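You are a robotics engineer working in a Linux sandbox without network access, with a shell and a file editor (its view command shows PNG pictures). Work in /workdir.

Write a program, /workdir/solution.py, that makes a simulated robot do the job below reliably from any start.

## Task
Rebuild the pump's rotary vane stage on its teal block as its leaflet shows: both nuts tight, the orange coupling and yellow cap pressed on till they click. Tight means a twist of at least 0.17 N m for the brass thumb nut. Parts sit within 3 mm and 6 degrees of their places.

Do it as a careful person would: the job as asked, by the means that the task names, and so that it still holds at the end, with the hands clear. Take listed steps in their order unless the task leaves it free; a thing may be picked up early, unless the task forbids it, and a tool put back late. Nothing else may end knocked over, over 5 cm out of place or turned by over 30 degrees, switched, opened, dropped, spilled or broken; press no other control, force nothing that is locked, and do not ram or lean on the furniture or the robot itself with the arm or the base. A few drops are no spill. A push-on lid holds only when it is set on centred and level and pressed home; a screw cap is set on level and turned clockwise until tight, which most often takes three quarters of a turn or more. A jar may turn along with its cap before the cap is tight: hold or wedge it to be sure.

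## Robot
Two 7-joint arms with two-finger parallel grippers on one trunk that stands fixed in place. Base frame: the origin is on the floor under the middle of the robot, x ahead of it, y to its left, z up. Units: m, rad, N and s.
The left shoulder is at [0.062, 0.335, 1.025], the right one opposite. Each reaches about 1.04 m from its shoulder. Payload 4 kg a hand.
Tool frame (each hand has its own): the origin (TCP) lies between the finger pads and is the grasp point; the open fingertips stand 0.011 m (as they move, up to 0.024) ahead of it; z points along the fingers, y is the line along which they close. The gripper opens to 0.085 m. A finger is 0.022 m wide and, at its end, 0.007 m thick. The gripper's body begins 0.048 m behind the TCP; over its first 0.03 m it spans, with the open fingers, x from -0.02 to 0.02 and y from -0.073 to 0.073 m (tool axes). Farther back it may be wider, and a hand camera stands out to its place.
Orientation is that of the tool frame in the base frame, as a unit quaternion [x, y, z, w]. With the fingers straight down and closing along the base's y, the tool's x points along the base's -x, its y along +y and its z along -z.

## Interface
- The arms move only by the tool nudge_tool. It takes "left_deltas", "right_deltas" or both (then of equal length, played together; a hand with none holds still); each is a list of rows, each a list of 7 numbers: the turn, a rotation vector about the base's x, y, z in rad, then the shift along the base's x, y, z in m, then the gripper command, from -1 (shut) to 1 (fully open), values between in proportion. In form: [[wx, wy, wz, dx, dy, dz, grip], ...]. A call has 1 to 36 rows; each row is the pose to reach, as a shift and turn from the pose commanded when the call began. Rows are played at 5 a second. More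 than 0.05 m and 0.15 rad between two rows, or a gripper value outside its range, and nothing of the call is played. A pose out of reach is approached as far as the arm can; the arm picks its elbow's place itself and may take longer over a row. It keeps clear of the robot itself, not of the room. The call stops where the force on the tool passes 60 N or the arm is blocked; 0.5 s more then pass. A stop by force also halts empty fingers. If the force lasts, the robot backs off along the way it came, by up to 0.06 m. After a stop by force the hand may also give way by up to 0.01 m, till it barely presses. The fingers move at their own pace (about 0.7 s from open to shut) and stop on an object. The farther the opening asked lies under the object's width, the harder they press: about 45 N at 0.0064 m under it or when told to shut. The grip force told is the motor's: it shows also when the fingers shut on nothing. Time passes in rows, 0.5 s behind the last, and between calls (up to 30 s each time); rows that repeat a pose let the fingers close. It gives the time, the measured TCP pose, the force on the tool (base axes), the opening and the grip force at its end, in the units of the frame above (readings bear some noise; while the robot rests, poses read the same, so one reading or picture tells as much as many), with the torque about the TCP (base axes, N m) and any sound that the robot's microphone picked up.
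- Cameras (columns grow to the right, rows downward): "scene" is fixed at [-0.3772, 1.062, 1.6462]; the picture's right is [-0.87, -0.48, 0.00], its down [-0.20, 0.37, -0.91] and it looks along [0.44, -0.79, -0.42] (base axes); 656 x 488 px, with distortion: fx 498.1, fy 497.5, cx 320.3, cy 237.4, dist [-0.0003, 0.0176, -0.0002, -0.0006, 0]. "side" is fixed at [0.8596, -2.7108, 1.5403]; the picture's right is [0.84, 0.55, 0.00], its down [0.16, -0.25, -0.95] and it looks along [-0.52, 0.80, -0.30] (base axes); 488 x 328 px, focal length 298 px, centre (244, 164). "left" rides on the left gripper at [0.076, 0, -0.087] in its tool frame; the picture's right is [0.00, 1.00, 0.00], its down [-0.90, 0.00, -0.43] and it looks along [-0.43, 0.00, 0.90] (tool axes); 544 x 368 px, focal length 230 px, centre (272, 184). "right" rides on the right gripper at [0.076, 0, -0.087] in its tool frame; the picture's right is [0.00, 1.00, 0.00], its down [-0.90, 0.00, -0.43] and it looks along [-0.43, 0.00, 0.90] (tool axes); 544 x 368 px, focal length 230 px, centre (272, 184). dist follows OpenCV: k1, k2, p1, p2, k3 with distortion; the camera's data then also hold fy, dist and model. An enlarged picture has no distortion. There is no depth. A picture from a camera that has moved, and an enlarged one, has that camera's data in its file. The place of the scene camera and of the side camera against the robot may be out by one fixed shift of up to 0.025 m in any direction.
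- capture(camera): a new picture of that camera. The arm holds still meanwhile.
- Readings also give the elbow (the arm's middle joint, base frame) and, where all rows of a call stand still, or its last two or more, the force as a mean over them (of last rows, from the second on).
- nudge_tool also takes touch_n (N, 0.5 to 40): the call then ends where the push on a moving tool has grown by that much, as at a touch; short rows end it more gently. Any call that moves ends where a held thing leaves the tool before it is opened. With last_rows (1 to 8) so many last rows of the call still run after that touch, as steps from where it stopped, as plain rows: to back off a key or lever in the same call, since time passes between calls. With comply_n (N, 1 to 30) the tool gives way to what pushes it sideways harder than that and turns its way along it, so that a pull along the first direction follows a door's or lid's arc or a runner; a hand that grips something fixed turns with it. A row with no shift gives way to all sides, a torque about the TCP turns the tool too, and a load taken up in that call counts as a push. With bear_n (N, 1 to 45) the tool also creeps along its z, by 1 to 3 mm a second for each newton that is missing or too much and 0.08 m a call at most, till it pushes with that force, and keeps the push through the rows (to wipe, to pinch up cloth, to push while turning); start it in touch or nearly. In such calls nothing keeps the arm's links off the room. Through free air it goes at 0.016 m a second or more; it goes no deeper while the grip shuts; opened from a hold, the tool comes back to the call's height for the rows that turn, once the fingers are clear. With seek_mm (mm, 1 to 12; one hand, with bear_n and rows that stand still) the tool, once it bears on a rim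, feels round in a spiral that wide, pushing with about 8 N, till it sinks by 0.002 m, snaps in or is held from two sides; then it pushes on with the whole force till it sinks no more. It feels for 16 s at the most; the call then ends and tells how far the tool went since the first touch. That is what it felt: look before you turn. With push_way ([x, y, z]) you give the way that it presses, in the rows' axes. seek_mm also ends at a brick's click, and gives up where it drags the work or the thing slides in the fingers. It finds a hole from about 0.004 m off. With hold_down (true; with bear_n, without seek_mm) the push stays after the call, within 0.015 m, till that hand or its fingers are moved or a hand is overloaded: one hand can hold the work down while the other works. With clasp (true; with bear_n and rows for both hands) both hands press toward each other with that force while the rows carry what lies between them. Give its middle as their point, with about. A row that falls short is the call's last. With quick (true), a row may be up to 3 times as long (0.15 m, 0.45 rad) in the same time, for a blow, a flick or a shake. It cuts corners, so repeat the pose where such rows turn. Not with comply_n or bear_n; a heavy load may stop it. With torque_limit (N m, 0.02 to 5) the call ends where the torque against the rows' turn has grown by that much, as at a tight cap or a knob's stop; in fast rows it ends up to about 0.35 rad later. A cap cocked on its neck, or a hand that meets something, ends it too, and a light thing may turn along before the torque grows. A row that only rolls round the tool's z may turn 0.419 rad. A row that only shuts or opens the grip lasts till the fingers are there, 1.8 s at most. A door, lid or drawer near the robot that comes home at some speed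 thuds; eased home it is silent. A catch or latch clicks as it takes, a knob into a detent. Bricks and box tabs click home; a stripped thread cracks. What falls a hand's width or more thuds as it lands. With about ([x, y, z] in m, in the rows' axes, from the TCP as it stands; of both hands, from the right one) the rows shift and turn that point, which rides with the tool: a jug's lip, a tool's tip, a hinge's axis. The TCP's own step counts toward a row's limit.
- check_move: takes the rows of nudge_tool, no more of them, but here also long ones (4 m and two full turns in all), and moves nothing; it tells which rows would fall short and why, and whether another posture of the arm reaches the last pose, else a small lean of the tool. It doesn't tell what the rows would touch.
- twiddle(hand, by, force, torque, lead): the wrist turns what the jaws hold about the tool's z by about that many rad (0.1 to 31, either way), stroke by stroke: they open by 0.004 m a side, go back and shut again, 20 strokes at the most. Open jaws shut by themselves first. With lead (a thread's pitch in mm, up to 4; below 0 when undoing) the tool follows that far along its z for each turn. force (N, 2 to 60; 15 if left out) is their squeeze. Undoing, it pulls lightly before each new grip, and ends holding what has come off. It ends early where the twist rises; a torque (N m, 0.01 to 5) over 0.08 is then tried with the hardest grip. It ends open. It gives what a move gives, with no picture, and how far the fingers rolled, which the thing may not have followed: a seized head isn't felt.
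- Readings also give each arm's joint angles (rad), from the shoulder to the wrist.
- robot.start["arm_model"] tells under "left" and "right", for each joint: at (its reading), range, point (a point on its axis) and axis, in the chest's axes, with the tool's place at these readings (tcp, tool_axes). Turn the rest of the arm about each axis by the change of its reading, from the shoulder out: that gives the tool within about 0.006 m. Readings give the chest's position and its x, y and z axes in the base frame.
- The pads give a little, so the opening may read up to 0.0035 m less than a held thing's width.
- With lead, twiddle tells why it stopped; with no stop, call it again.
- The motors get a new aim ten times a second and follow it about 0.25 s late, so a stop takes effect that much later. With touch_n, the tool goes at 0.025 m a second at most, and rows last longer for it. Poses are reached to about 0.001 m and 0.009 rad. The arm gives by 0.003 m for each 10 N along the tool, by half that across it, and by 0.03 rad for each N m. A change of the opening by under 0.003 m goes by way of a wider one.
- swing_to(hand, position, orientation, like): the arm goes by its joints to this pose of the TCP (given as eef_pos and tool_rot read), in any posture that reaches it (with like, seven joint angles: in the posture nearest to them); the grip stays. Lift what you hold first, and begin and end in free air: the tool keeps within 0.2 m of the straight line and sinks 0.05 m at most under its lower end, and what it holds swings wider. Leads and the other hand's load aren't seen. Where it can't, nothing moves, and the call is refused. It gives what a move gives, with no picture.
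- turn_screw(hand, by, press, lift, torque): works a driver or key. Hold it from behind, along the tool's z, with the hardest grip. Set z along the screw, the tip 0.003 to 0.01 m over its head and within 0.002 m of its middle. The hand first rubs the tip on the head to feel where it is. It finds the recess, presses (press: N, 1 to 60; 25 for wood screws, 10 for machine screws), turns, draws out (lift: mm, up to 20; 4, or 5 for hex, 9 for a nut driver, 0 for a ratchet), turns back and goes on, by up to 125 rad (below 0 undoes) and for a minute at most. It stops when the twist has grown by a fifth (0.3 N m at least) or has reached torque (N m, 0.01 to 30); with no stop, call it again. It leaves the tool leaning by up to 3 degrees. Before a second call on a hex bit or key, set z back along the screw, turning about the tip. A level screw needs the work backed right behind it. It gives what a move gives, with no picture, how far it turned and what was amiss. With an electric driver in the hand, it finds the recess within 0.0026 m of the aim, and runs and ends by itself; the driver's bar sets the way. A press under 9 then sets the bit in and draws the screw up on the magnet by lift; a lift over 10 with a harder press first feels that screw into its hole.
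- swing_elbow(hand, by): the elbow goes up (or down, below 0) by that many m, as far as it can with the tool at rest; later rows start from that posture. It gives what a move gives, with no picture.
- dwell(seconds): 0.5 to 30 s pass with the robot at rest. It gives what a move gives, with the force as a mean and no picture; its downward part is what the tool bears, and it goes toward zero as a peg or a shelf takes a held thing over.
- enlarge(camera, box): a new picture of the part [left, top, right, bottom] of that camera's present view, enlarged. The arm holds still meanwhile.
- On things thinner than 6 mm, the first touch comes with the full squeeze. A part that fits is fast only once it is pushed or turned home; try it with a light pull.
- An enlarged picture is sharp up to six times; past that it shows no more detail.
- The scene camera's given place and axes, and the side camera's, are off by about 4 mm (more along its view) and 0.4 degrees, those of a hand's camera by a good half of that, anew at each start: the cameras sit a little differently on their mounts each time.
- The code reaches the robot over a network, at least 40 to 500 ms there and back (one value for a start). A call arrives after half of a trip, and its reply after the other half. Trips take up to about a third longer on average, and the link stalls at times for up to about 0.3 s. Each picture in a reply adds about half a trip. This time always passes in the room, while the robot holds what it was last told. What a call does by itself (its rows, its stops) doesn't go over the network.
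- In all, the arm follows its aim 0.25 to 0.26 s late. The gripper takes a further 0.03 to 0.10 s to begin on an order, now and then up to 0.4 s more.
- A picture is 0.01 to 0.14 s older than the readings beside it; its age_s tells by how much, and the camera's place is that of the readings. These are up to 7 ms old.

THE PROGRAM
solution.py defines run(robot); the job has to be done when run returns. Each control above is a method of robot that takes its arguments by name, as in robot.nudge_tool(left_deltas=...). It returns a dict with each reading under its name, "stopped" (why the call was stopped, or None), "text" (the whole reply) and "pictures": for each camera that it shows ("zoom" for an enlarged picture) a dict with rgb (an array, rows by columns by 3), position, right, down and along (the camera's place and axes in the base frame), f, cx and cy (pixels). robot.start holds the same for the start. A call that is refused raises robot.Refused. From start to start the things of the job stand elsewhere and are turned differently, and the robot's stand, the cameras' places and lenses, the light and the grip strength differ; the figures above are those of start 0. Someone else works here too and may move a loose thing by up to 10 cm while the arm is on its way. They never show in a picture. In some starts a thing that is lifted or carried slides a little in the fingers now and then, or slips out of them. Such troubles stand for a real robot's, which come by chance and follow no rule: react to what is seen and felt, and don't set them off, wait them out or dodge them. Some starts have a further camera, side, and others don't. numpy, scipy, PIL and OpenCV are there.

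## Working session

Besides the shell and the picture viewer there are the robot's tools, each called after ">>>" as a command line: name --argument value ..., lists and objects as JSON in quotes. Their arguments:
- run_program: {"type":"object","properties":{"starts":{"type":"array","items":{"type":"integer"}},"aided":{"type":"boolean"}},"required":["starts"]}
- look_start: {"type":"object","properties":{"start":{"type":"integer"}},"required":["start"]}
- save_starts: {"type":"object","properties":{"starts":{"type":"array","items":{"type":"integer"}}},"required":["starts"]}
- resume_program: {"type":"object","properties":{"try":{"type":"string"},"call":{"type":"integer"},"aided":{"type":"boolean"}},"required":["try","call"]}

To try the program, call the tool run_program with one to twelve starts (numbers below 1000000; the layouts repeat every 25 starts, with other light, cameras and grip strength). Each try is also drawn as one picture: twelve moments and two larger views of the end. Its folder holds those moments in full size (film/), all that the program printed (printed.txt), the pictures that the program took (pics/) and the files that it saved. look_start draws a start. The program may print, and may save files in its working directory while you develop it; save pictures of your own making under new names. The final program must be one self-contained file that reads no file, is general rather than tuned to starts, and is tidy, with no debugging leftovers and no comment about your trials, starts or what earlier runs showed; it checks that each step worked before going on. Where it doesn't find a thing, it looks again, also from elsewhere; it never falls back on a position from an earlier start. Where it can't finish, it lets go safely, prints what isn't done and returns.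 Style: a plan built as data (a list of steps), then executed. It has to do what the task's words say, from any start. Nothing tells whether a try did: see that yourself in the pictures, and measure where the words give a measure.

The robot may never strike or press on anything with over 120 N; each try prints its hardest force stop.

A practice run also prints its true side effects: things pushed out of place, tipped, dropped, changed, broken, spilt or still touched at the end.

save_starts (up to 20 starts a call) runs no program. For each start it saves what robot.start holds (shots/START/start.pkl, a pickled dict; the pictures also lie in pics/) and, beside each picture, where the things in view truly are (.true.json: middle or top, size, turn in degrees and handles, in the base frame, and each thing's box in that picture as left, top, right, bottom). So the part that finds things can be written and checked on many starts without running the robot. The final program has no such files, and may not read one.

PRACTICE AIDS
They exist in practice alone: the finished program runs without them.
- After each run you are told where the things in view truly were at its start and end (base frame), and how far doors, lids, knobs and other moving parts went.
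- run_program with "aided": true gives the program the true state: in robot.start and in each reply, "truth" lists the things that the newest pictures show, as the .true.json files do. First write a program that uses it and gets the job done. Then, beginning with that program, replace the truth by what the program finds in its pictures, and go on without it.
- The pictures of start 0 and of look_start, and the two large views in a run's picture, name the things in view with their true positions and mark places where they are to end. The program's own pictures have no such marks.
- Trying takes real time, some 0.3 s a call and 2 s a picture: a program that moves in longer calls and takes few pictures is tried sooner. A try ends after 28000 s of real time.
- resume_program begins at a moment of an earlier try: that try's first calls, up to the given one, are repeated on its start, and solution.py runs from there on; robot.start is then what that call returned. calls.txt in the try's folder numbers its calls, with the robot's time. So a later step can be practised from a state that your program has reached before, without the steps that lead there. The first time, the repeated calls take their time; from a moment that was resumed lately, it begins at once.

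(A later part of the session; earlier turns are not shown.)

```bash
cd /workdir; wc -l src/*.py dev/*.py; cat src/10_frames.py src/20_shape.py src/25_parts.py
```

```text
    79 src/10_frames.py
   125 src/20_shape.py
   156 src/25_parts.py
   315 src/30_vision.py
   217 src/40_arm.py
   287 src/50_bench.py
   435 src/60_fitter.py
    45 src/70_plan.py
  1659 dev/_all.py
    46 dev/ba.py
    15 dev/col.py
    13 dev/ed.py
    17 dev/exp1.py
    12 dev/exp2.py
    20 dev/exp3.py
    42 dev/explib.py
    18 dev/fing.py
    14 dev/fm.py
    30 dev/geo.py
    47 dev/geo2.py
    47 dev/hooks.py
    12 dev/lay.py
    17 dev/logs.py
     7 dev/mont.py
    14 dev/off.py
     8 dev/pm.py
    24 dev/rec.py
    22 dev/rect.py
    10 dev/stitch.py
    20 dev/t1.py
    17 dev/t2.py
    14 dev/t3.py
    10 dev/t4.py
    17 dev/t5.py
    26 dev/t6.py
  3857 total
"""Rebuilds the pump's rotary vane stage on its block.

PLAN, at the end of this file, lists the leaflet's steps; run() carries them out. Things are
found by fitting their known shapes to the edges in the hand cameras' pictures. Poses are
4 x 4 matrices in the base frame; lengths are in metres unless they are marked as mm.
"""
from collections import Counter
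from contextlib import suppress
from dataclasses import dataclass
from functools import cached_property, lru_cache
from itertools import product
from typing import Callable

import cv2
import numpy as np
from scipy.optimize import least_squares
from scipy.spatial import ConvexHull, cKDTree
from scipy.spatial.transform import Rotation

MM = 0.001
DEG = np.pi / 180
UP = np.array([0.0, 0.0, 1.0])


class Trouble(Exception):
    """Something did not go as it should; the message says what was seen or felt."""


# ---------------------------------------------------------------------------- frames

def frame(shift=(0, 0, 0), turn=(0, 0, 0)):
    pose = np.eye(4)
    pose[:3, :3] = cv2.Rodrigues(np.array(turn, float))[0]
    pose[:3, 3] = shift
    return pose


def yawed(angle, shift=(0, 0, 0)):
    return frame(shift, (0, 0, angle))


def raised(pose, height):
    return frame(UP * height) @ pose


def inverse(pose):
    back = np.eye(4)
    back[:3, :3] = pose[:3, :3].T
    back[:3, 3] = -pose[:3, :3].T @ pose[:3, 3]
    return back


def carry(pose, points):
    return np.asarray(points, float) @ pose[:3, :3].T + pose[:3, 3]


def turn_between(start, goal):
    return Rotation.from_matrix(goal[:3, :3] @ start[:3, :3].T).as_rotvec()


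def bearing(vector):
    return np.arctan2(vector[1], vector[0])


def tilt_of(pose):
    return np.arccos(np.clip(pose[2, 2], -1, 1))


def wrap(angle, period=2 * np.pi):
    return (angle + period / 2) % period - period / 2


def length(vectors):
    return np.linalg.norm(vectors, axis=-1)


def unit(vectors):
    return vectors / np.maximum(length(vectors), 1e-12)[..., None]


# ---------------------------------------------------------------------------- shapes (in mm)

def circle(radius, x=0.0, y=0.0, corners=64):
    angles = (np.arange(corners) + 0.5) * 2 * np.pi / corners
    return np.column_stack([x + radius * np.cos(angles), y + radius * np.sin(angles)])


def hull(*outlines):
    points = np.vstack(outlines)
    return points[ConvexHull(points).vertices]


def oblong(long, wide, radius, x=0.0, y=0.0):
    return hull(*[circle(radius, x + i * (long / 2 - radius), y + j * (wide / 2 - radius), 24)
                  for i in (-1, 1) for j in (-1, 1)])


def loop(outline, z, inset=0.0):
    """The outline, drawn in by inset and lifted to z, as points in metres."""
    along = unit(np.roll(outline, -1, 0) - outline)
    along = unit(along + np.roll(along, 1, 0))
    inward = np.column_stack([-along[:, 1], along[:, 0]])
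    return np.column_stack([outline + inset * inward, np.full(len(outline), z)]) * MM


def spaced(points, spacing):
    """Evenly spaced points round a closed loop, and the loop's direction at each."""
    closed = np.vstack([points, points[:1]])
    way = np.r_[0, np.cumsum(length(np.diff(closed, axis=0)))]
    count = int(max(24, min(way[-1] / spacing, 140)))
    at = (np.arange(count) + 0.5) * way[-1] / count
    ahead, behind = (np.column_stack([np.interp(at + d, way, c) for c in closed.T])
                     for d in (0.2 * MM, -0.2 * MM))
    return (ahead + behind) / 2, unit(ahead - behind)


class Convex:
    """The convex hull of some points, as the planes that bound it."""

    def __init__(self, corners):
        self.corners = np.asarray(corners, float)
        self.planes = np.unique(ConvexHull(self.corners).equations.round(7), axis=0)

    def outside(self, points):
        return (points @ self.planes[:, :3].T + self.planes[:, 3]).max(-1)

    def hides(self, points, eye, margin=-0.08 * MM):
        near = points @ self.planes[:, :3].T + self.planes[:, 3] - margin
        slope = (eye - points) @ self.planes[:, :3].T
        cross = -near / np.where(abs(slope) < 1e-12, 1e-12, slope)
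        enter = np.where(slope < 0, cross, 0).max(1)
        leave = np.where(slope >= 0, cross, 1).min(1)
        return np.maximum(enter, 0) < np.minimum(leave, 1)


class Prism(Convex):
    """An upright convex piece of a thing; bevel is the (width, height) of its top edge."""

    def __init__(self, outline, foot, top, bevel=None, drawn=True):
        shoulder = top - (bevel[1] if bevel else 0)
        self.wall = loop(outline, foot), loop(outline, shoulder)
        self.rims = [*self.wall] + ([loop(outline, top, bevel[0])] if bevel else [])
        self.drawn = drawn
        few = cv2.approxPolyDP(outline.astype(np.float32), 0.07, True)[:, 0]
        keep = cKDTree(outline).query(few)[1]
        super().__init__(np.vstack([rim[keep] for rim in self.rims]))

    def cloud(self):
        """Points all over the wall."""
        height = self.rims[-1][0, 2] - self.rims[0][0, 2]
        levels = np.linspace(0, height, 2 + int(height / 0.01))
        return (spaced(self.rims[0], 2 * MM)[0][::2, None] + levels[:, None] * UP).reshape(-1, 3)

    def flanks(self, eye, spacing):
        """Points on the two upright lines that bound the wall as seen from eye."""
        foot, top = self.wall
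        facing = np.cross(np.roll(foot, -1, 0) - foot, eye - foot)[:, 2] < 0
        ends = np.flatnonzero(facing != np.roll(facing, 1))
        rise = np.arange(spacing / 2, top[0, 2] - foot[0, 2], spacing)
        return (foot[ends, None] + rise[:, None] * UP).reshape(-1, 3)


class Shape:
    """A thing as convex pieces and as marks (outline, z, +1 if facing up else -1) on them.

    bore is the radius of an opening along its axis through which other things can be seen.
    """

    def __init__(self, pieces, marks=(), spacing=1.0, bore=0.0):
        self.pieces, self.spacing, self.bore = pieces, spacing * MM, bore * MM
        lines = [(rim, 0) for piece in pieces if piece.drawn for rim in piece.rims]
        lines += [(loop(outline, z), facing) for outline, z, facing in marks]
        samples = [spaced(points, self.spacing) for points, _ in lines]
        self.points = np.vstack([points for points, _ in samples])
        self.along = np.vstack([along for _, along in samples])
        self.facing = np.concatenate([np.full(len(s[0]), f) for s, (_, f) in zip(samples, lines)])
        self.corners = np.vstack([piece.corners for piece in pieces])
        low, high = self.corners.min(0), self.corners.max(0)
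        self.middle, self.size = (low + high) / 2, high - low
        self.radius = length(self.corners - self.middle).max()
        self.cloud = np.vstack([piece.cloud() for piece in pieces])

    def hides(self, points, eye, margin=-0.08 * MM):
        hidden = np.zeros(len(points), bool)
        near = length(np.cross(self.middle - eye, unit(points - eye))) < self.radius + margin + MM
        if self.bore:
            shares = np.clip((np.array([[0], [self.size[2]]]) - points[:, 2]) / (eye - points)[:, 2], 0, 1)
            near &= (length(points[:, :2] + shares[..., None] * (eye - points)[:, :2]) > self.bore).any(0)
        if near.any():
            hidden[near] = np.any([piece.hides(points[near], eye, margin) for piece in self.pieces], axis=0)
        return hidden

    def outside(self, points):
        return np.min([piece.outside(points) for piece in self.pieces], axis=0)

    def edges(self, eye):
        """The points and directions of the edges that show from eye (in the thing's frame)."""
        shown = self.facing * (eye[2] - self.points[:, 2]) >= 0
        flanks = np.vstack([piece.flanks(eye, self.spacing) for piece in self.pieces if piece.drawn])
        points = np.vstack([self.points[shown], flanks])
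        along = np.vstack([self.along[shown], np.tile(UP, (len(flanks), 1))])
        clear = ~self.hides(points, eye)
        return points[clear], along[clear]


# ---------------------------------------------------------------------------- the kit (in mm)

STUD, PORT, SHAFT = 48.0, 90.0, 2.6     # studs and ports along the block, the shaft across it
FLANGE = hull(circle(29), circle(11, STUD), circle(11, -STUD))
ARC = np.linspace(np.arcsin(3 / 19.85), np.pi - np.arcsin(3 / 19.85), 28)
CHEEK = 19.85 * np.column_stack([np.cos(ARC), np.sin(ARC)])
UPRIGHT, ON_SIDE, ON_FACE, ON_HEAD = (0, 0), (90, 0), (90, 90), (180, 0)

# The least and the most hue (degrees, from -30), saturation and brightness (the table's is 1).
COLOURS = {
    "teal": ((160, 0.15, 0.0), (215, 0.80, 9.0)),
    "beige": ((20, 0.08, 0.9), (70, 0.42, 9.0)),
    "brown": ((-15, 0.33, 0.0), (30, 1.00, 1.3)),
    "brass": ((33, 0.25, 0.2), (66, 1.00, 9.0)),
    "orange": ((13, 0.45, 0.5), (35, 1.00, 9.0)),
    "yellow": ((36, 0.45, 0.6), (64, 1.00, 9.0)),
    "blue": ((212, 0.35, 0.1), (250, 1.00, 9.0)),
    "black": ((-30, 0.00, 0.0), (330, 0.60, 0.5)),
    "red": ((-25, 0.25, 0.3), (16, 1.00, 9.0)),
}


def through(outline, foot, top):
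    return [(outline, foot, -1), (outline, top, 1)]


@dataclass(eq=False)
class Kind:
    name: str
    shape: Shape
    period: float           # the turn after which it looks the same again; 0 if it is round
    colour: str = ""
    dot: tuple = ()         # where its red dot is
    berths: tuple = ()      # where it may stand in the rotor stand
    falls: tuple = ()       # how else than upright it may lie: degrees of tilt and of spin about its axis
    width: float = 0.0      # across the place where it is gripped
    waist: float = 0.0      # the height of that place's middle above its foot
    floor: float = 0.0      # the height above its foot down to which the fingers may reach
    sided: bool = False     # the fingers must close along its own y
    aside: float = 0.0      # how far along its own x the fingers stand off its middle
    hub: float = 0.0        # how far along its own y the place where it is gripped lies

    def rest(self, fall=UPRIGHT):
        """Its pose when it lies so, with its middle over the origin."""
        pose = frame(turn=(0, fall[0] * DEG, 0)) @ yawed(fall[1] * DEG)
        return frame((*-carry(pose, self.shape.middle)[:2], -carry(pose, self.shape.corners)[:, 2].min())) @ pose


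BLOCK = Kind("block", Shape(
    [Prism(oblong(224, 80, 10.6), 0, 24), Prism(circle(11, PORT), 24, 36.5, (0.5, 0.5))]
    + [Prism(circle(3, x), 24, 69, (1, 1.5)) for x in (-STUD, STUD)],
    [(circle(6.6, 0, SHAFT), 24, 1), (circle(11.8, -PORT), 24, 1),
     (circle(4.25, 0, -34.8), 24.2, 1), (circle(5.2, PORT), 36.5, 1)], 1.5),
    2 * np.pi, "teal", dot=(0, -34.8, 24.2))
STAND = Kind("rotor stand", Shape(
    [Prism(oblong(52, 200, 6.3), 0, 17.8)]
    + [Prism(oblong(19.6, 13, 0.5, 0, y), 17.8, 26, drawn=False) for y in (-23.5, 23.5)], (), 1.5),
    np.pi, "beige")
STATOR = Kind("stator", Shape(
    [Prism(FLANGE, 0, 27.9)],
    through(circle(24.2), 0, 27.9) + through(circle(4.45, STUD), 0, 27.9)
    + through(circle(4.45, -STUD), 0, 27.9), bore=24.3),
    np.pi, width=58, waist=17, floor=6, sided=True)
ROTOR = Kind("rotor", Shape(
    [Prism(CHEEK, 12.3, 39.1), Prism(-CHEEK, 12.3, 39.1), Prism(oblong(12.3, 7, 0.2), 12.3, 38.9),
     Prism(circle(5), 39, 72, (1.6, 1.6)), Prism(circle(5), 1, 12.3), Prism(circle(4), 0, 1)]),
    np.pi, berths=((0, 74, 6), (0, -74, 6)), falls=(ON_SIDE, ON_FACE), width=10, waist=56, floor=46)
VANE = Kind("vane", Shape([Prism(oblong(13, 4.9, 0.6), 0, 26.9)], (), 0.5),
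            np.pi, "brown", berths=((0, 23.5, 18), (0, -23.5, 18)), falls=(ON_FACE, ON_SIDE),
            width=5, waist=19, floor=15.5, sided=True, aside=4.5)
COVER = Kind("cover", Shape(
    [Prism(FLANGE, 0, 7.8), Prism(circle(12.05, 0, SHAFT), 7.8, 19.9, (0.5, 0.5))],
    through(circle(5.55, 0, SHAFT), 0, 19.9) + through(circle(3.6, STUD), 0, 7.8)
    + through(circle(3.6, -STUD), 0, 7.8) + [(circle(4.05, 0, -19.9), 8, 1)]),
    2 * np.pi, dot=(0, -19.9, 8), width=24, waist=15, floor=9.8, hub=SHAFT)
NUT = Kind("thumb nut", Shape(
    [Prism(circle(12), 5.3, 16, (0.5, 0.5)), Prism(circle(7), 0, 5.3)], through(circle(3.87), 0, 16)),
    0, "brass", falls=(ON_SIDE, ON_HEAD), width=24, waist=11, floor=5.5)
COUPLING = Kind("coupling", Shape([Prism(circle(13), 0, 20.1, (1.4, 1.3))], [(circle(6), 0, -1)]),
                0, "orange", falls=(ON_SIDE, ON_HEAD), width=26, waist=12, floor=4)
STRAINER = Kind("strainer", Shape(
    [Prism(circle(14), 16.4, 25, (0.5, 0.5)), Prism(circle(10), 0, 16.4)], [(circle(9.5), 25, 1)]),
    0, "blue", falls=((76, 0), ON_HEAD), width=28, waist=21, floor=17.5)
POPPET = Kind("poppet", Shape(
    [Prism(circle(7.45), 10.8, 20.9, (1.9, 1.8)), Prism(circle(3), 0, 10.8)], (), 0.6),
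    0, "black", berths=((0, 74.4, 7), (0, -74.4, 7)), falls=(ON_SIDE, ON_HEAD),
    width=15, waist=15.5, floor=12.3)
CAP = Kind("cap", Shape([Prism(circle(14.95), 0, 30.1, (2, 2))], [(circle(12), 0, -1)]),
           0, "yellow", falls=(ON_SIDE, ON_HEAD), width=30, waist=18, floor=10)


@dataclass(eq=False)
class Thing:
    kind: Kind
    pose: np.ndarray = None     # None as long as it has to be looked for
    fitted: bool = False
    last_seen: np.ndarray = None

    def lose(self):
        if self.pose is not None:
            self.last_seen, self.pose = self.middle, None

    @property
    def middle(self):
        return carry(self.pose, self.kind.shape.middle)

    @property
    def corners(self):
        return carry(self.pose, self.kind.shape.corners)

    @property
    def cloud(self):
        return carry(self.pose, self.kind.shape.cloud)

    def outside(self, points):
        return self.kind.shape.outside(carry(inverse(self.pose), points))

    def hides(self, points, eye, margin=-0.08 * MM):
        back = inverse(self.pose)
        return self.kind.shape.hides(carry(back, points), carry(back, eye), margin)


class Gone(Trouble):
    """A thing is not as it was thought to be, and has to be looked for anew."""

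    def __init__(self, thing, how):
        super().__init__(f"the {thing.kind.name} {how}")
        thing.lose()


# ---------------------------------------------------------------------------- the hand

CAMERA = frame((0.076, 0, -0.087), (0, -25.5 * DEG, 0)) @ yawed(90 * DEG)
WIDEST = 0.085


def fingertip(width):
    """How far the fingertips stand ahead of the TCP at this opening."""
    return np.sqrt(0.05715 ** 2 - (width / 2 - 0.0053) ** 2) - 0.0328


@lru_cache(maxsize=None)
def hand_pieces(width_mm):
    """The fingers, their links, the body and the camera as convex pieces in the tool frame."""
    half, tip = width_mm / 2, fingertip(width_mm * MM) / MM
    sections = [
        (11, [(half, tip), (half + 7.5, tip), (half, tip - 38), (half + 7.5, tip - 38)]),
        (8, [(half + 7, tip - 2), (half + 14, tip - 14), (half + 7, tip - 40), (half + 20, tip - 40)]),
        (19.5, [(half + 1, tip - 42), (half + 14, tip - 39), (half + 32, tip - 53), (6, -84), (70, -82)])]
    pieces = [[(x, side * y, z) for x in (-depth, depth) for y, z in outline]
              for depth, outline in sections for side in (-1, 1)]
    pieces.append([(x, y, z) for x, y in circle(40, corners=8) for z in (-68, -300)])
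    pieces.append(list(product((40, 95), (-25, 25), (-90, -125))))
    return [Convex(np.array(corners) * MM) for corners in pieces]
```

```bash
cd /workdir; cat src/30_vision.py
```

```text
# ---------------------------------------------------------------------------- seeing

def grain_of(image, blur):
    """Per pixel the direction of the edge there, as the cosine and sine of twice its angle."""
    across, down = (cv2.Scharr(image, -1, *order) / 32 for order in ((1, 0), (0, 1)))
    aa, dd, ad = (across ** 2).sum(2), (down ** 2).sum(2), (across * down).sum(2)
    faint = 16 + 4 * np.median(aa + dd)
    both = np.dstack([aa - dd, 2 * ad]) / (aa + dd + faint)[..., None]
    return cv2.GaussianBlur(both.astype(np.float32), (0, 0), blur)


def doubled(normals):
    x, y = normals.T
    return np.column_stack([x * x - y * y, 2 * x * y]).astype(np.float32)


class View:
    """One picture of a hand camera."""

    def __init__(self, picture, arm):
        self.arm, self.width = arm, arm.width
        self.rgb = cv2.GaussianBlur(np.asarray(picture["rgb"], np.float32), (0, 0), 0.7)
        self.size = np.array(self.rgb.shape[1::-1])
        self.f, self.centre = picture["f"], np.array([picture["cx"], picture["cy"]]) - 0.5
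        told = frame(picture["position"])
        axes = np.column_stack([picture[axis] for axis in ("right", "down", "along")])
        told[:3, :3] = Rotation.from_matrix(axes).as_matrix()
        self.tool = told @ inverse(CAMERA)
        self.grains = {}

    @property
    def camera(self):
        return self.tool @ self.arm.mount

    @property
    def eye(self):
        return self.camera[:3, 3]

    def project(self, points, camera=None):
        seen = carry(inverse(self.camera if camera is None else camera), points)
        return seen[..., :2] / np.maximum(seen[..., 2:], 0.01) * self.f + self.centre

    def onto(self, pixels, height):
        """Where the sight lines through these pixels meet the level plane at this height."""
        rays = np.insert((pixels - self.centre) / self.f, 2, 1.0, axis=-1) @ self.camera[:3, :3].T
        return self.eye + rays * (height - self.eye[2]) / np.minimum(rays[..., 2:], -0.05)

    def pixel_size(self, point):
        return length(point - self.eye) / self.f

    def sample(self, image, pixels, how=cv2.INTER_LINEAR):
        return cv2.remap(image, np.asarray(pixels, np.float32), None, how)

    def shows(self, points, others=(), margin=0.3 * MM):
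        """Which points lie in the picture and behind neither the hand nor another thing."""
        pixels = self.project(points)
        shown = ((pixels > 3) & (pixels < self.size - 4)).all(1)
        back = inverse(self.tool)
        for piece in hand_pieces(round(self.width / MM))[:-1]:
            shown &= ~piece.hides(carry(back, points), carry(back, self.eye), max(0.5 * MM, margin / 3))
        for other in others:
            shown &= ~other.hides(points, self.eye, margin)
        return shown

    def edges(self, things, others=()):
        """The edges of these things that show: points, their pixels and the normals there."""
        found = []
        for thing in things:
            points, along = thing.kind.shape.edges(carry(inverse(thing.pose), self.eye))
            points, along = carry(thing.pose, points), along @ thing.pose[:3, :3].T
            shown = self.shows(points, [t for t in (*things, *others) if t is not thing])
            end_on = abs((unit(points - self.eye) * along).sum(1)) > 0.96
            found.append(np.hstack([points, along])[shown & ~end_on])
        points, along = np.hsplit(np.vstack(found), 2)
        pixels = self.project(points)
        return points, pixels, unit(self.project(points + 1e-4 * along) - pixels)[:, ::-1] * (1, -1)

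    def grain(self, blur):
        blur = max(0.5, round(2 * blur) / 2)
        if blur not in self.grains:
            self.grains[blur] = grain_of(self.rgb, blur)
        return self.grains[blur]

    @cached_property
    def hsv(self):
        """The picture's colours, with its prevailing grey taken as white."""
        few = self.rgb[::4, ::4].reshape(-1, 3)
        grey = few[(few.min(1) > 0.76 * few.max(1)) & (few.min(1) > 45) & (few.max(1) < 215)]
        white = np.median(grey, 0) if len(grey) > len(few) / 20 else np.full(3, 130, np.float32)
        hsv = cv2.cvtColor(self.rgb / white, cv2.COLOR_RGB2HSV)
        hsv[..., 0] = (hsv[..., 0] + 30) % 360 - 30
        return hsv

    def mask(self, colour):
        low, high = COLOURS[colour]
        return ((self.hsv >= low) & (self.hsv <= high)).all(2).astype(np.float32)

    def share(self, colour, points):
        """The share of these points at which the picture has this colour."""
        return float(self.sample(self.mask(colour), self.project(points)[None]).mean()) if len(points) else 0.0

    def agreement(self, points, normals, shifts, step):
        """For each shift, how well the picture's edges run along the shifted model edges."""
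        few = slice(None, None, max(1, len(points) // 110))
        turn = self.camera[:3, :3]
        seen = ((points[few] - self.eye) @ turn).astype(np.float32) + (shifts @ turn).astype(np.float32)[:, None]
        pixels = seen[..., :2] / seen[..., 2:] * np.float32(self.f) + self.centre.astype(np.float32)
        grain = self.grain(0.45 * step / self.pixel_size(points.mean(0)))
        wanted = doubled(normals[few])
        return self.sample(grain, pixels).reshape(len(shifts), -1) @ wanted.ravel() / len(wanted)

    def nearest_edges(self, pixels, normals, reach):
        """For each pixel the offset along its normal to the nearest clear edge, and if there is one."""
        steps = np.arange(-reach - 1, reach + 1.01, 0.5)
        line = pixels[:, None] + steps[:, None] * normals[:, None]
        beside = (normals[:, ::-1] * (1, -1))[:, None]
        left, middle, right = (self.sample(self.rgb, line + k * beside, cv2.INTER_CUBIC) for k in (-1, 0, 1))
        shade = (left + middle + right) / 3
        rise = length(shade[:, 2:] - shade[:, :-2])
        before, here, after = rise[:, :-2], rise[:, 1:-1], rise[:, 2:]
        steps, askew = steps[2:-2], length(right - left)[:, 2:-2] / 2
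        crest = (here >= before) & (here > after) & (here > 3.5) & (askew < 0.5 * here)
        best = (crest * np.minimum(here, 20) * np.exp(-(steps / reach) ** 2)).argmax(1)
        pick = np.arange(len(best)), best
        bend = np.minimum(before[pick] - 2 * here[pick] + after[pick], -1e-6)
        return steps[best] + np.clip(0.25 * (before[pick] - after[pick]) / bend, -0.5, 0.5), crest[pick]

    def match(self, points, pixels, normals, reach):
        """Pairs the picture's edges near the model's with the model edge nearest to each."""
        offsets, found = self.nearest_edges(pixels, normals, reach)
        hits = (pixels + offsets[:, None] * normals)[found]
        near = np.column_stack([np.flatnonzero(found), cKDTree(pixels).query(hits, 4)[1]])
        gaps = abs(((hits[:, None] - pixels[near]) * normals[near]).sum(2))
        alike = abs((normals[near] * normals[found][:, None]).sum(2)) > 0.95
        own = near[np.arange(len(near)), np.where(alike, gaps, np.inf).argmin(1)]
        return points[own], hits, normals[own]


@dataclass
class Fit:
    """The motion that takes things from where they were thought to be to where they show."""
    motion: np.ndarray
    quality: float = 0.0        # the share of their visible edges that the pictures bear out


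def moved(things, motion):
    return [Thing(thing.kind, motion @ thing.pose) for thing in things]


def about(point, shift=(0, 0, 0), turn=(0, 0, 0)):
    return frame(point + shift, turn) @ frame(-point)


def search(things, view, others, reach, turns=((0, 0, 0),), axes=np.eye(3)[:2]):
    """The best of a grid of shifts along two axes and of some turns, as a motion."""
    pivot = things[0].middle
    step = max(reach / 14, 1.5 * view.pixel_size(pivot))
    line = np.arange(-np.ceil(reach / step), np.ceil(reach / step) + 1) * step
    shifts = np.array(list(product(line, line))) @ axes
    best = (-1.0, np.eye(4))
    for turn in turns:
        points, _, normals = view.edges(moved(things, about(pivot, turn=turn)), others)
        if len(points) >= 12:
            scores = view.agreement(points, normals, shifts, step) * (1 - 0.1 * length(shifts) / reach)
            if scores.max() > best[0]:
                best = scores.max(), about(pivot, shifts[scores.argmax()], turn)
    return best[1]


def refine(things, views, others, motion, slack, axes=np.eye(3), reaches=(6, 4, 3, 2, 2)):
    """Fits things that move as one. slack is how far they may shift and turn along these axes."""
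    pivot = things[0].middle
    basis = np.kron(np.eye(2), axes) * slack
    for reach in reaches:
        pairs = []
        for view in views:
            edges = view.edges(moved(things, motion), others)
            if len(edges[0]) >= 12:
                points, hits, normals = view.match(*edges, reach)
                pairs.append((view, carry(inverse(motion), points), hits, normals))
        if not pairs:
            return Fit(motion)
        for _ in range(3):
            middle = carry(motion, pivot)
            gone = np.linalg.pinv(basis) @ np.r_[middle - pivot, turn_between(np.eye(4), motion)]
            normal, pull = np.eye(6), -gone
            for view, points, hits, normals in pairs:
                points = carry(motion, points)
                seen = carry(inverse(view.camera), points)
                miss = ((hits - view.project(points)) * normals).sum(1)
                way = np.column_stack([normals, -(normals * seen[:, :2]).sum(1) / seen[:, 2]])
                way = way * view.f / seen[:, 2:] @ view.camera[:3, :3].T
                slopes = np.hstack([way, np.cross(points - middle, way)]) @ basis
                weighted = slopes.T * 0.2 / (1 + (4 * miss / reach) ** 2)
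                normal, pull = normal + weighted @ slopes, pull + weighted @ miss
            change = basis @ np.linalg.solve(normal, pull)
            motion = about(middle, change[:3], change[3:]) @ motion
    return Fit(motion, support(moved(things, motion), views[-1], others))


def support(things, view, others=()):
    """The share of the things' visible edges that have an edge of the picture on them."""
    _, pixels, normals = view.edges(things, others)
    if len(pixels) < 12:
        return 0.0
    return float(view.nearest_edges(pixels, normals, 1.5)[1].mean())


def spins(span, step):
    count = int(np.ceil(span / step))
    return [(0, 0, angle) for angle in np.linspace(-span, span, 2 * count + 1)]


def fit_level(things, view, others, reach, span, sink=0.3 * MM):
    """Fits things that stand level, up to reach and span away from where they are thought to be."""
    first = things[0]
    turning = first.kind.period or abs(first.pose[2, 2]) < 0.99
    step = max(reach / 14, 1.5 * view.pixel_size(first.middle))
    motion = search(things, view, others, reach, spins(span if turning else 0, 1.5 * step / first.kind.shape.radius))
    return refine(things, [view], others, motion, np.array([0.01, 0.01, sink, 0, 0, 0.2 if turning else 0]))


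def fit_askew(thing, views, others):
    """Fits a thing that may lie tilted and higher or lower than thought; gives its pose."""
    ghost, radius = Thing(thing.kind, thing.pose), thing.kind.shape.radius
    if len(views) > 1:
        ray = unit(views[0].eye - ghost.middle)
        ghost.pose = search([ghost], views[1], others, 0.02, axes=np.array([ray, 0.15 * np.cross(ray, UP)])) @ ghost.pose
    angles = np.arange(-6, 7) * (5 if radius > 0.03 else 7) * DEG
    for view, axis in product(views, (0, 1, 2) if thing.kind.period else (0, 1)):
        ghost.pose = search([ghost], view, others, 0.004, np.outer(angles, ghost.pose[:3, axis])) @ ghost.pose
    slack = np.array([0.01, 0.01, 0.01, 0.2, 0.2, 0.2 if thing.kind.period else 0])
    return refine([ghost], views, others, np.eye(4), slack, ghost.pose[:3, :3], (10, 8, 6, 4, 3, 2, 2)).motion @ ghost.pose


def landed(thing, eye, others):
    """The thing's pose, brought toward eye till it is out of the things on which it then lies."""
    cloud, ray = thing.cloud, unit(eye - thing.middle)
    near = [other for other in others
            if length(np.cross(other.middle - eye, ray)) < other.kind.shape.radius + thing.kind.shape.radius]
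    for way in np.arange(0, 0.11, 0.002):
        if not any(other.outside(cloud + way * ray).min() < -2 * MM for other in near):
            return frame(way * ray) @ thing.pose
    return thing.pose


def tint(thing, view, others):
    """From 0 to 1: how well the picture has the thing's colour and its red dot."""
    kind, worth = thing.kind, 1.0
    if kind.colour:
        points = view.edges([thing], others)[0]
        worth *= min(1.0, view.share(kind.colour, 0.8 * points + 0.2 * points.sum(0) / max(len(points), 1)) / 0.45)
    if kind.dot:
        worth *= 0.6 + 0.4 * min(1.0, 2 * view.share("red", carry(thing.pose, loop(circle(2, *kind.dot[:2], 8), kind.dot[2]))))
    return worth


def evidence(thing, view, others):
    """The number of the thing's edge points that the picture bears out, beyond what chance would give."""
    return len(view.edges([thing], others)[0]) * (support([thing], view, others) * tint(thing, view, others) - 0.6)


def sweep(kind, rest, view, level, count):
    """Poses at which the picture, laid flat, shows the outline of a thing that rests so on this level."""
    points, along = kind.shape.edges(carry(inverse(rest), 0.25 * UP))
    points, along = carry(rest, points), along @ rest[:3, :3].T
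    height = np.median(points[:, 2])
    flat = (abs(points[:, 2] - height) < 8 * MM) & (abs(along[:, 2]) < 0.9)
    footprint = view.onto(view.size * np.array([[0.5, 0.4], [0, 0], [1, 0], [0, 1], [1, 1]]), level + height)
    step = max(view.pixel_size(footprint[0]), kind.shape.radius / 35, 0.8 * MM)
    low, high = (footprint[0] + np.clip(end - footprint[0], -0.5, 0.5) for end in (footprint.min(0), footprint.max(0)))
    grid = np.dstack(np.meshgrid(np.arange(low[0], high[0], step), np.arange(low[1], high[1], step), level + height))
    pixels = view.project(grid)
    inside = ((pixels > 0) & (pixels < view.size - 1)).all(2).astype(np.float32)
    grain = cv2.split(grain_of(view.sample(view.rgb, pixels), 0.7) * cv2.erode(inside, np.ones((7, 7)))[..., None])
    paint = view.sample(view.mask(kind.colour), pixels) if kind.colour else inside
    half = int(length(points[:, :2]).max() / step) + 2
    period = kind.period if abs(rest[2, 2]) > 0.99 else 2 * np.pi
    best, turns = np.zeros_like(inside), np.zeros_like(inside)
    for turn in np.arange(0, period or 0.01, 2.2 / half):
        cells = np.round(carry(yawed(turn), points[flat])[:, :2] / step).astype(np.int32) + half
        edges, face = np.zeros((2 * half + 1, 2 * half + 1, 2), np.float32), np.zeros((2 * half + 1,) * 2, np.float32)
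        np.add.at(edges, (cells[:, 1], cells[:, 0]), -doubled(unit(carry(yawed(turn), along[flat])[:, :2])) / len(cells))
        cv2.fillConvexPoly(face, cv2.convexHull(cells), 1.0)
        score = 0.1 + sum(cv2.filter2D(g, -1, e) for g, e in zip(grain, cv2.split(edges)))
        score *= np.minimum(1, 2 * cv2.filter2D(paint, -1, face / face.sum()))
        turns[score > best], best = turn, np.maximum(score, best)
    poses = []
    while len(poses) < count and best.max() > 0.2:
        row, column = np.unravel_index(best.argmax(), best.shape)
        poses.append(yawed(turns[row, column], (*grid[row, column, :2], level)) @ rest)
        cv2.circle(best, (int(column), int(row)), half, 0.0, -1)
    return poses


def solve_mount(views, poses, mount):
    """The camera's place on the hand and the block's pose, from views that each show the block."""
    pairs = []
    for view, (things, others) in zip(views, poses):
        points, hits, normals = view.match(*view.edges(things, others), 2)
        pairs.append((view, carry(inverse(things[0].pose), points), hits, normals))
    first = poses[0][0][0].pose

    def unpack(x):
        return mount @ frame(x[:3] * MM, x[3:6] * MM), first @ yawed(x[9] * MM, x[6:9] * MM)

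    def misses(x):
        place, block = unpack(x)
        return np.concatenate([((hits - view.project(carry(block, points), view.tool @ place)) * normals).sum(1)
                               for view, points, hits, normals in pairs] + [x[:6] / 4])

    result = least_squares(misses, np.zeros(10), loss="soft_l1", f_scale=0.4)
    return unpack(result.x)
```

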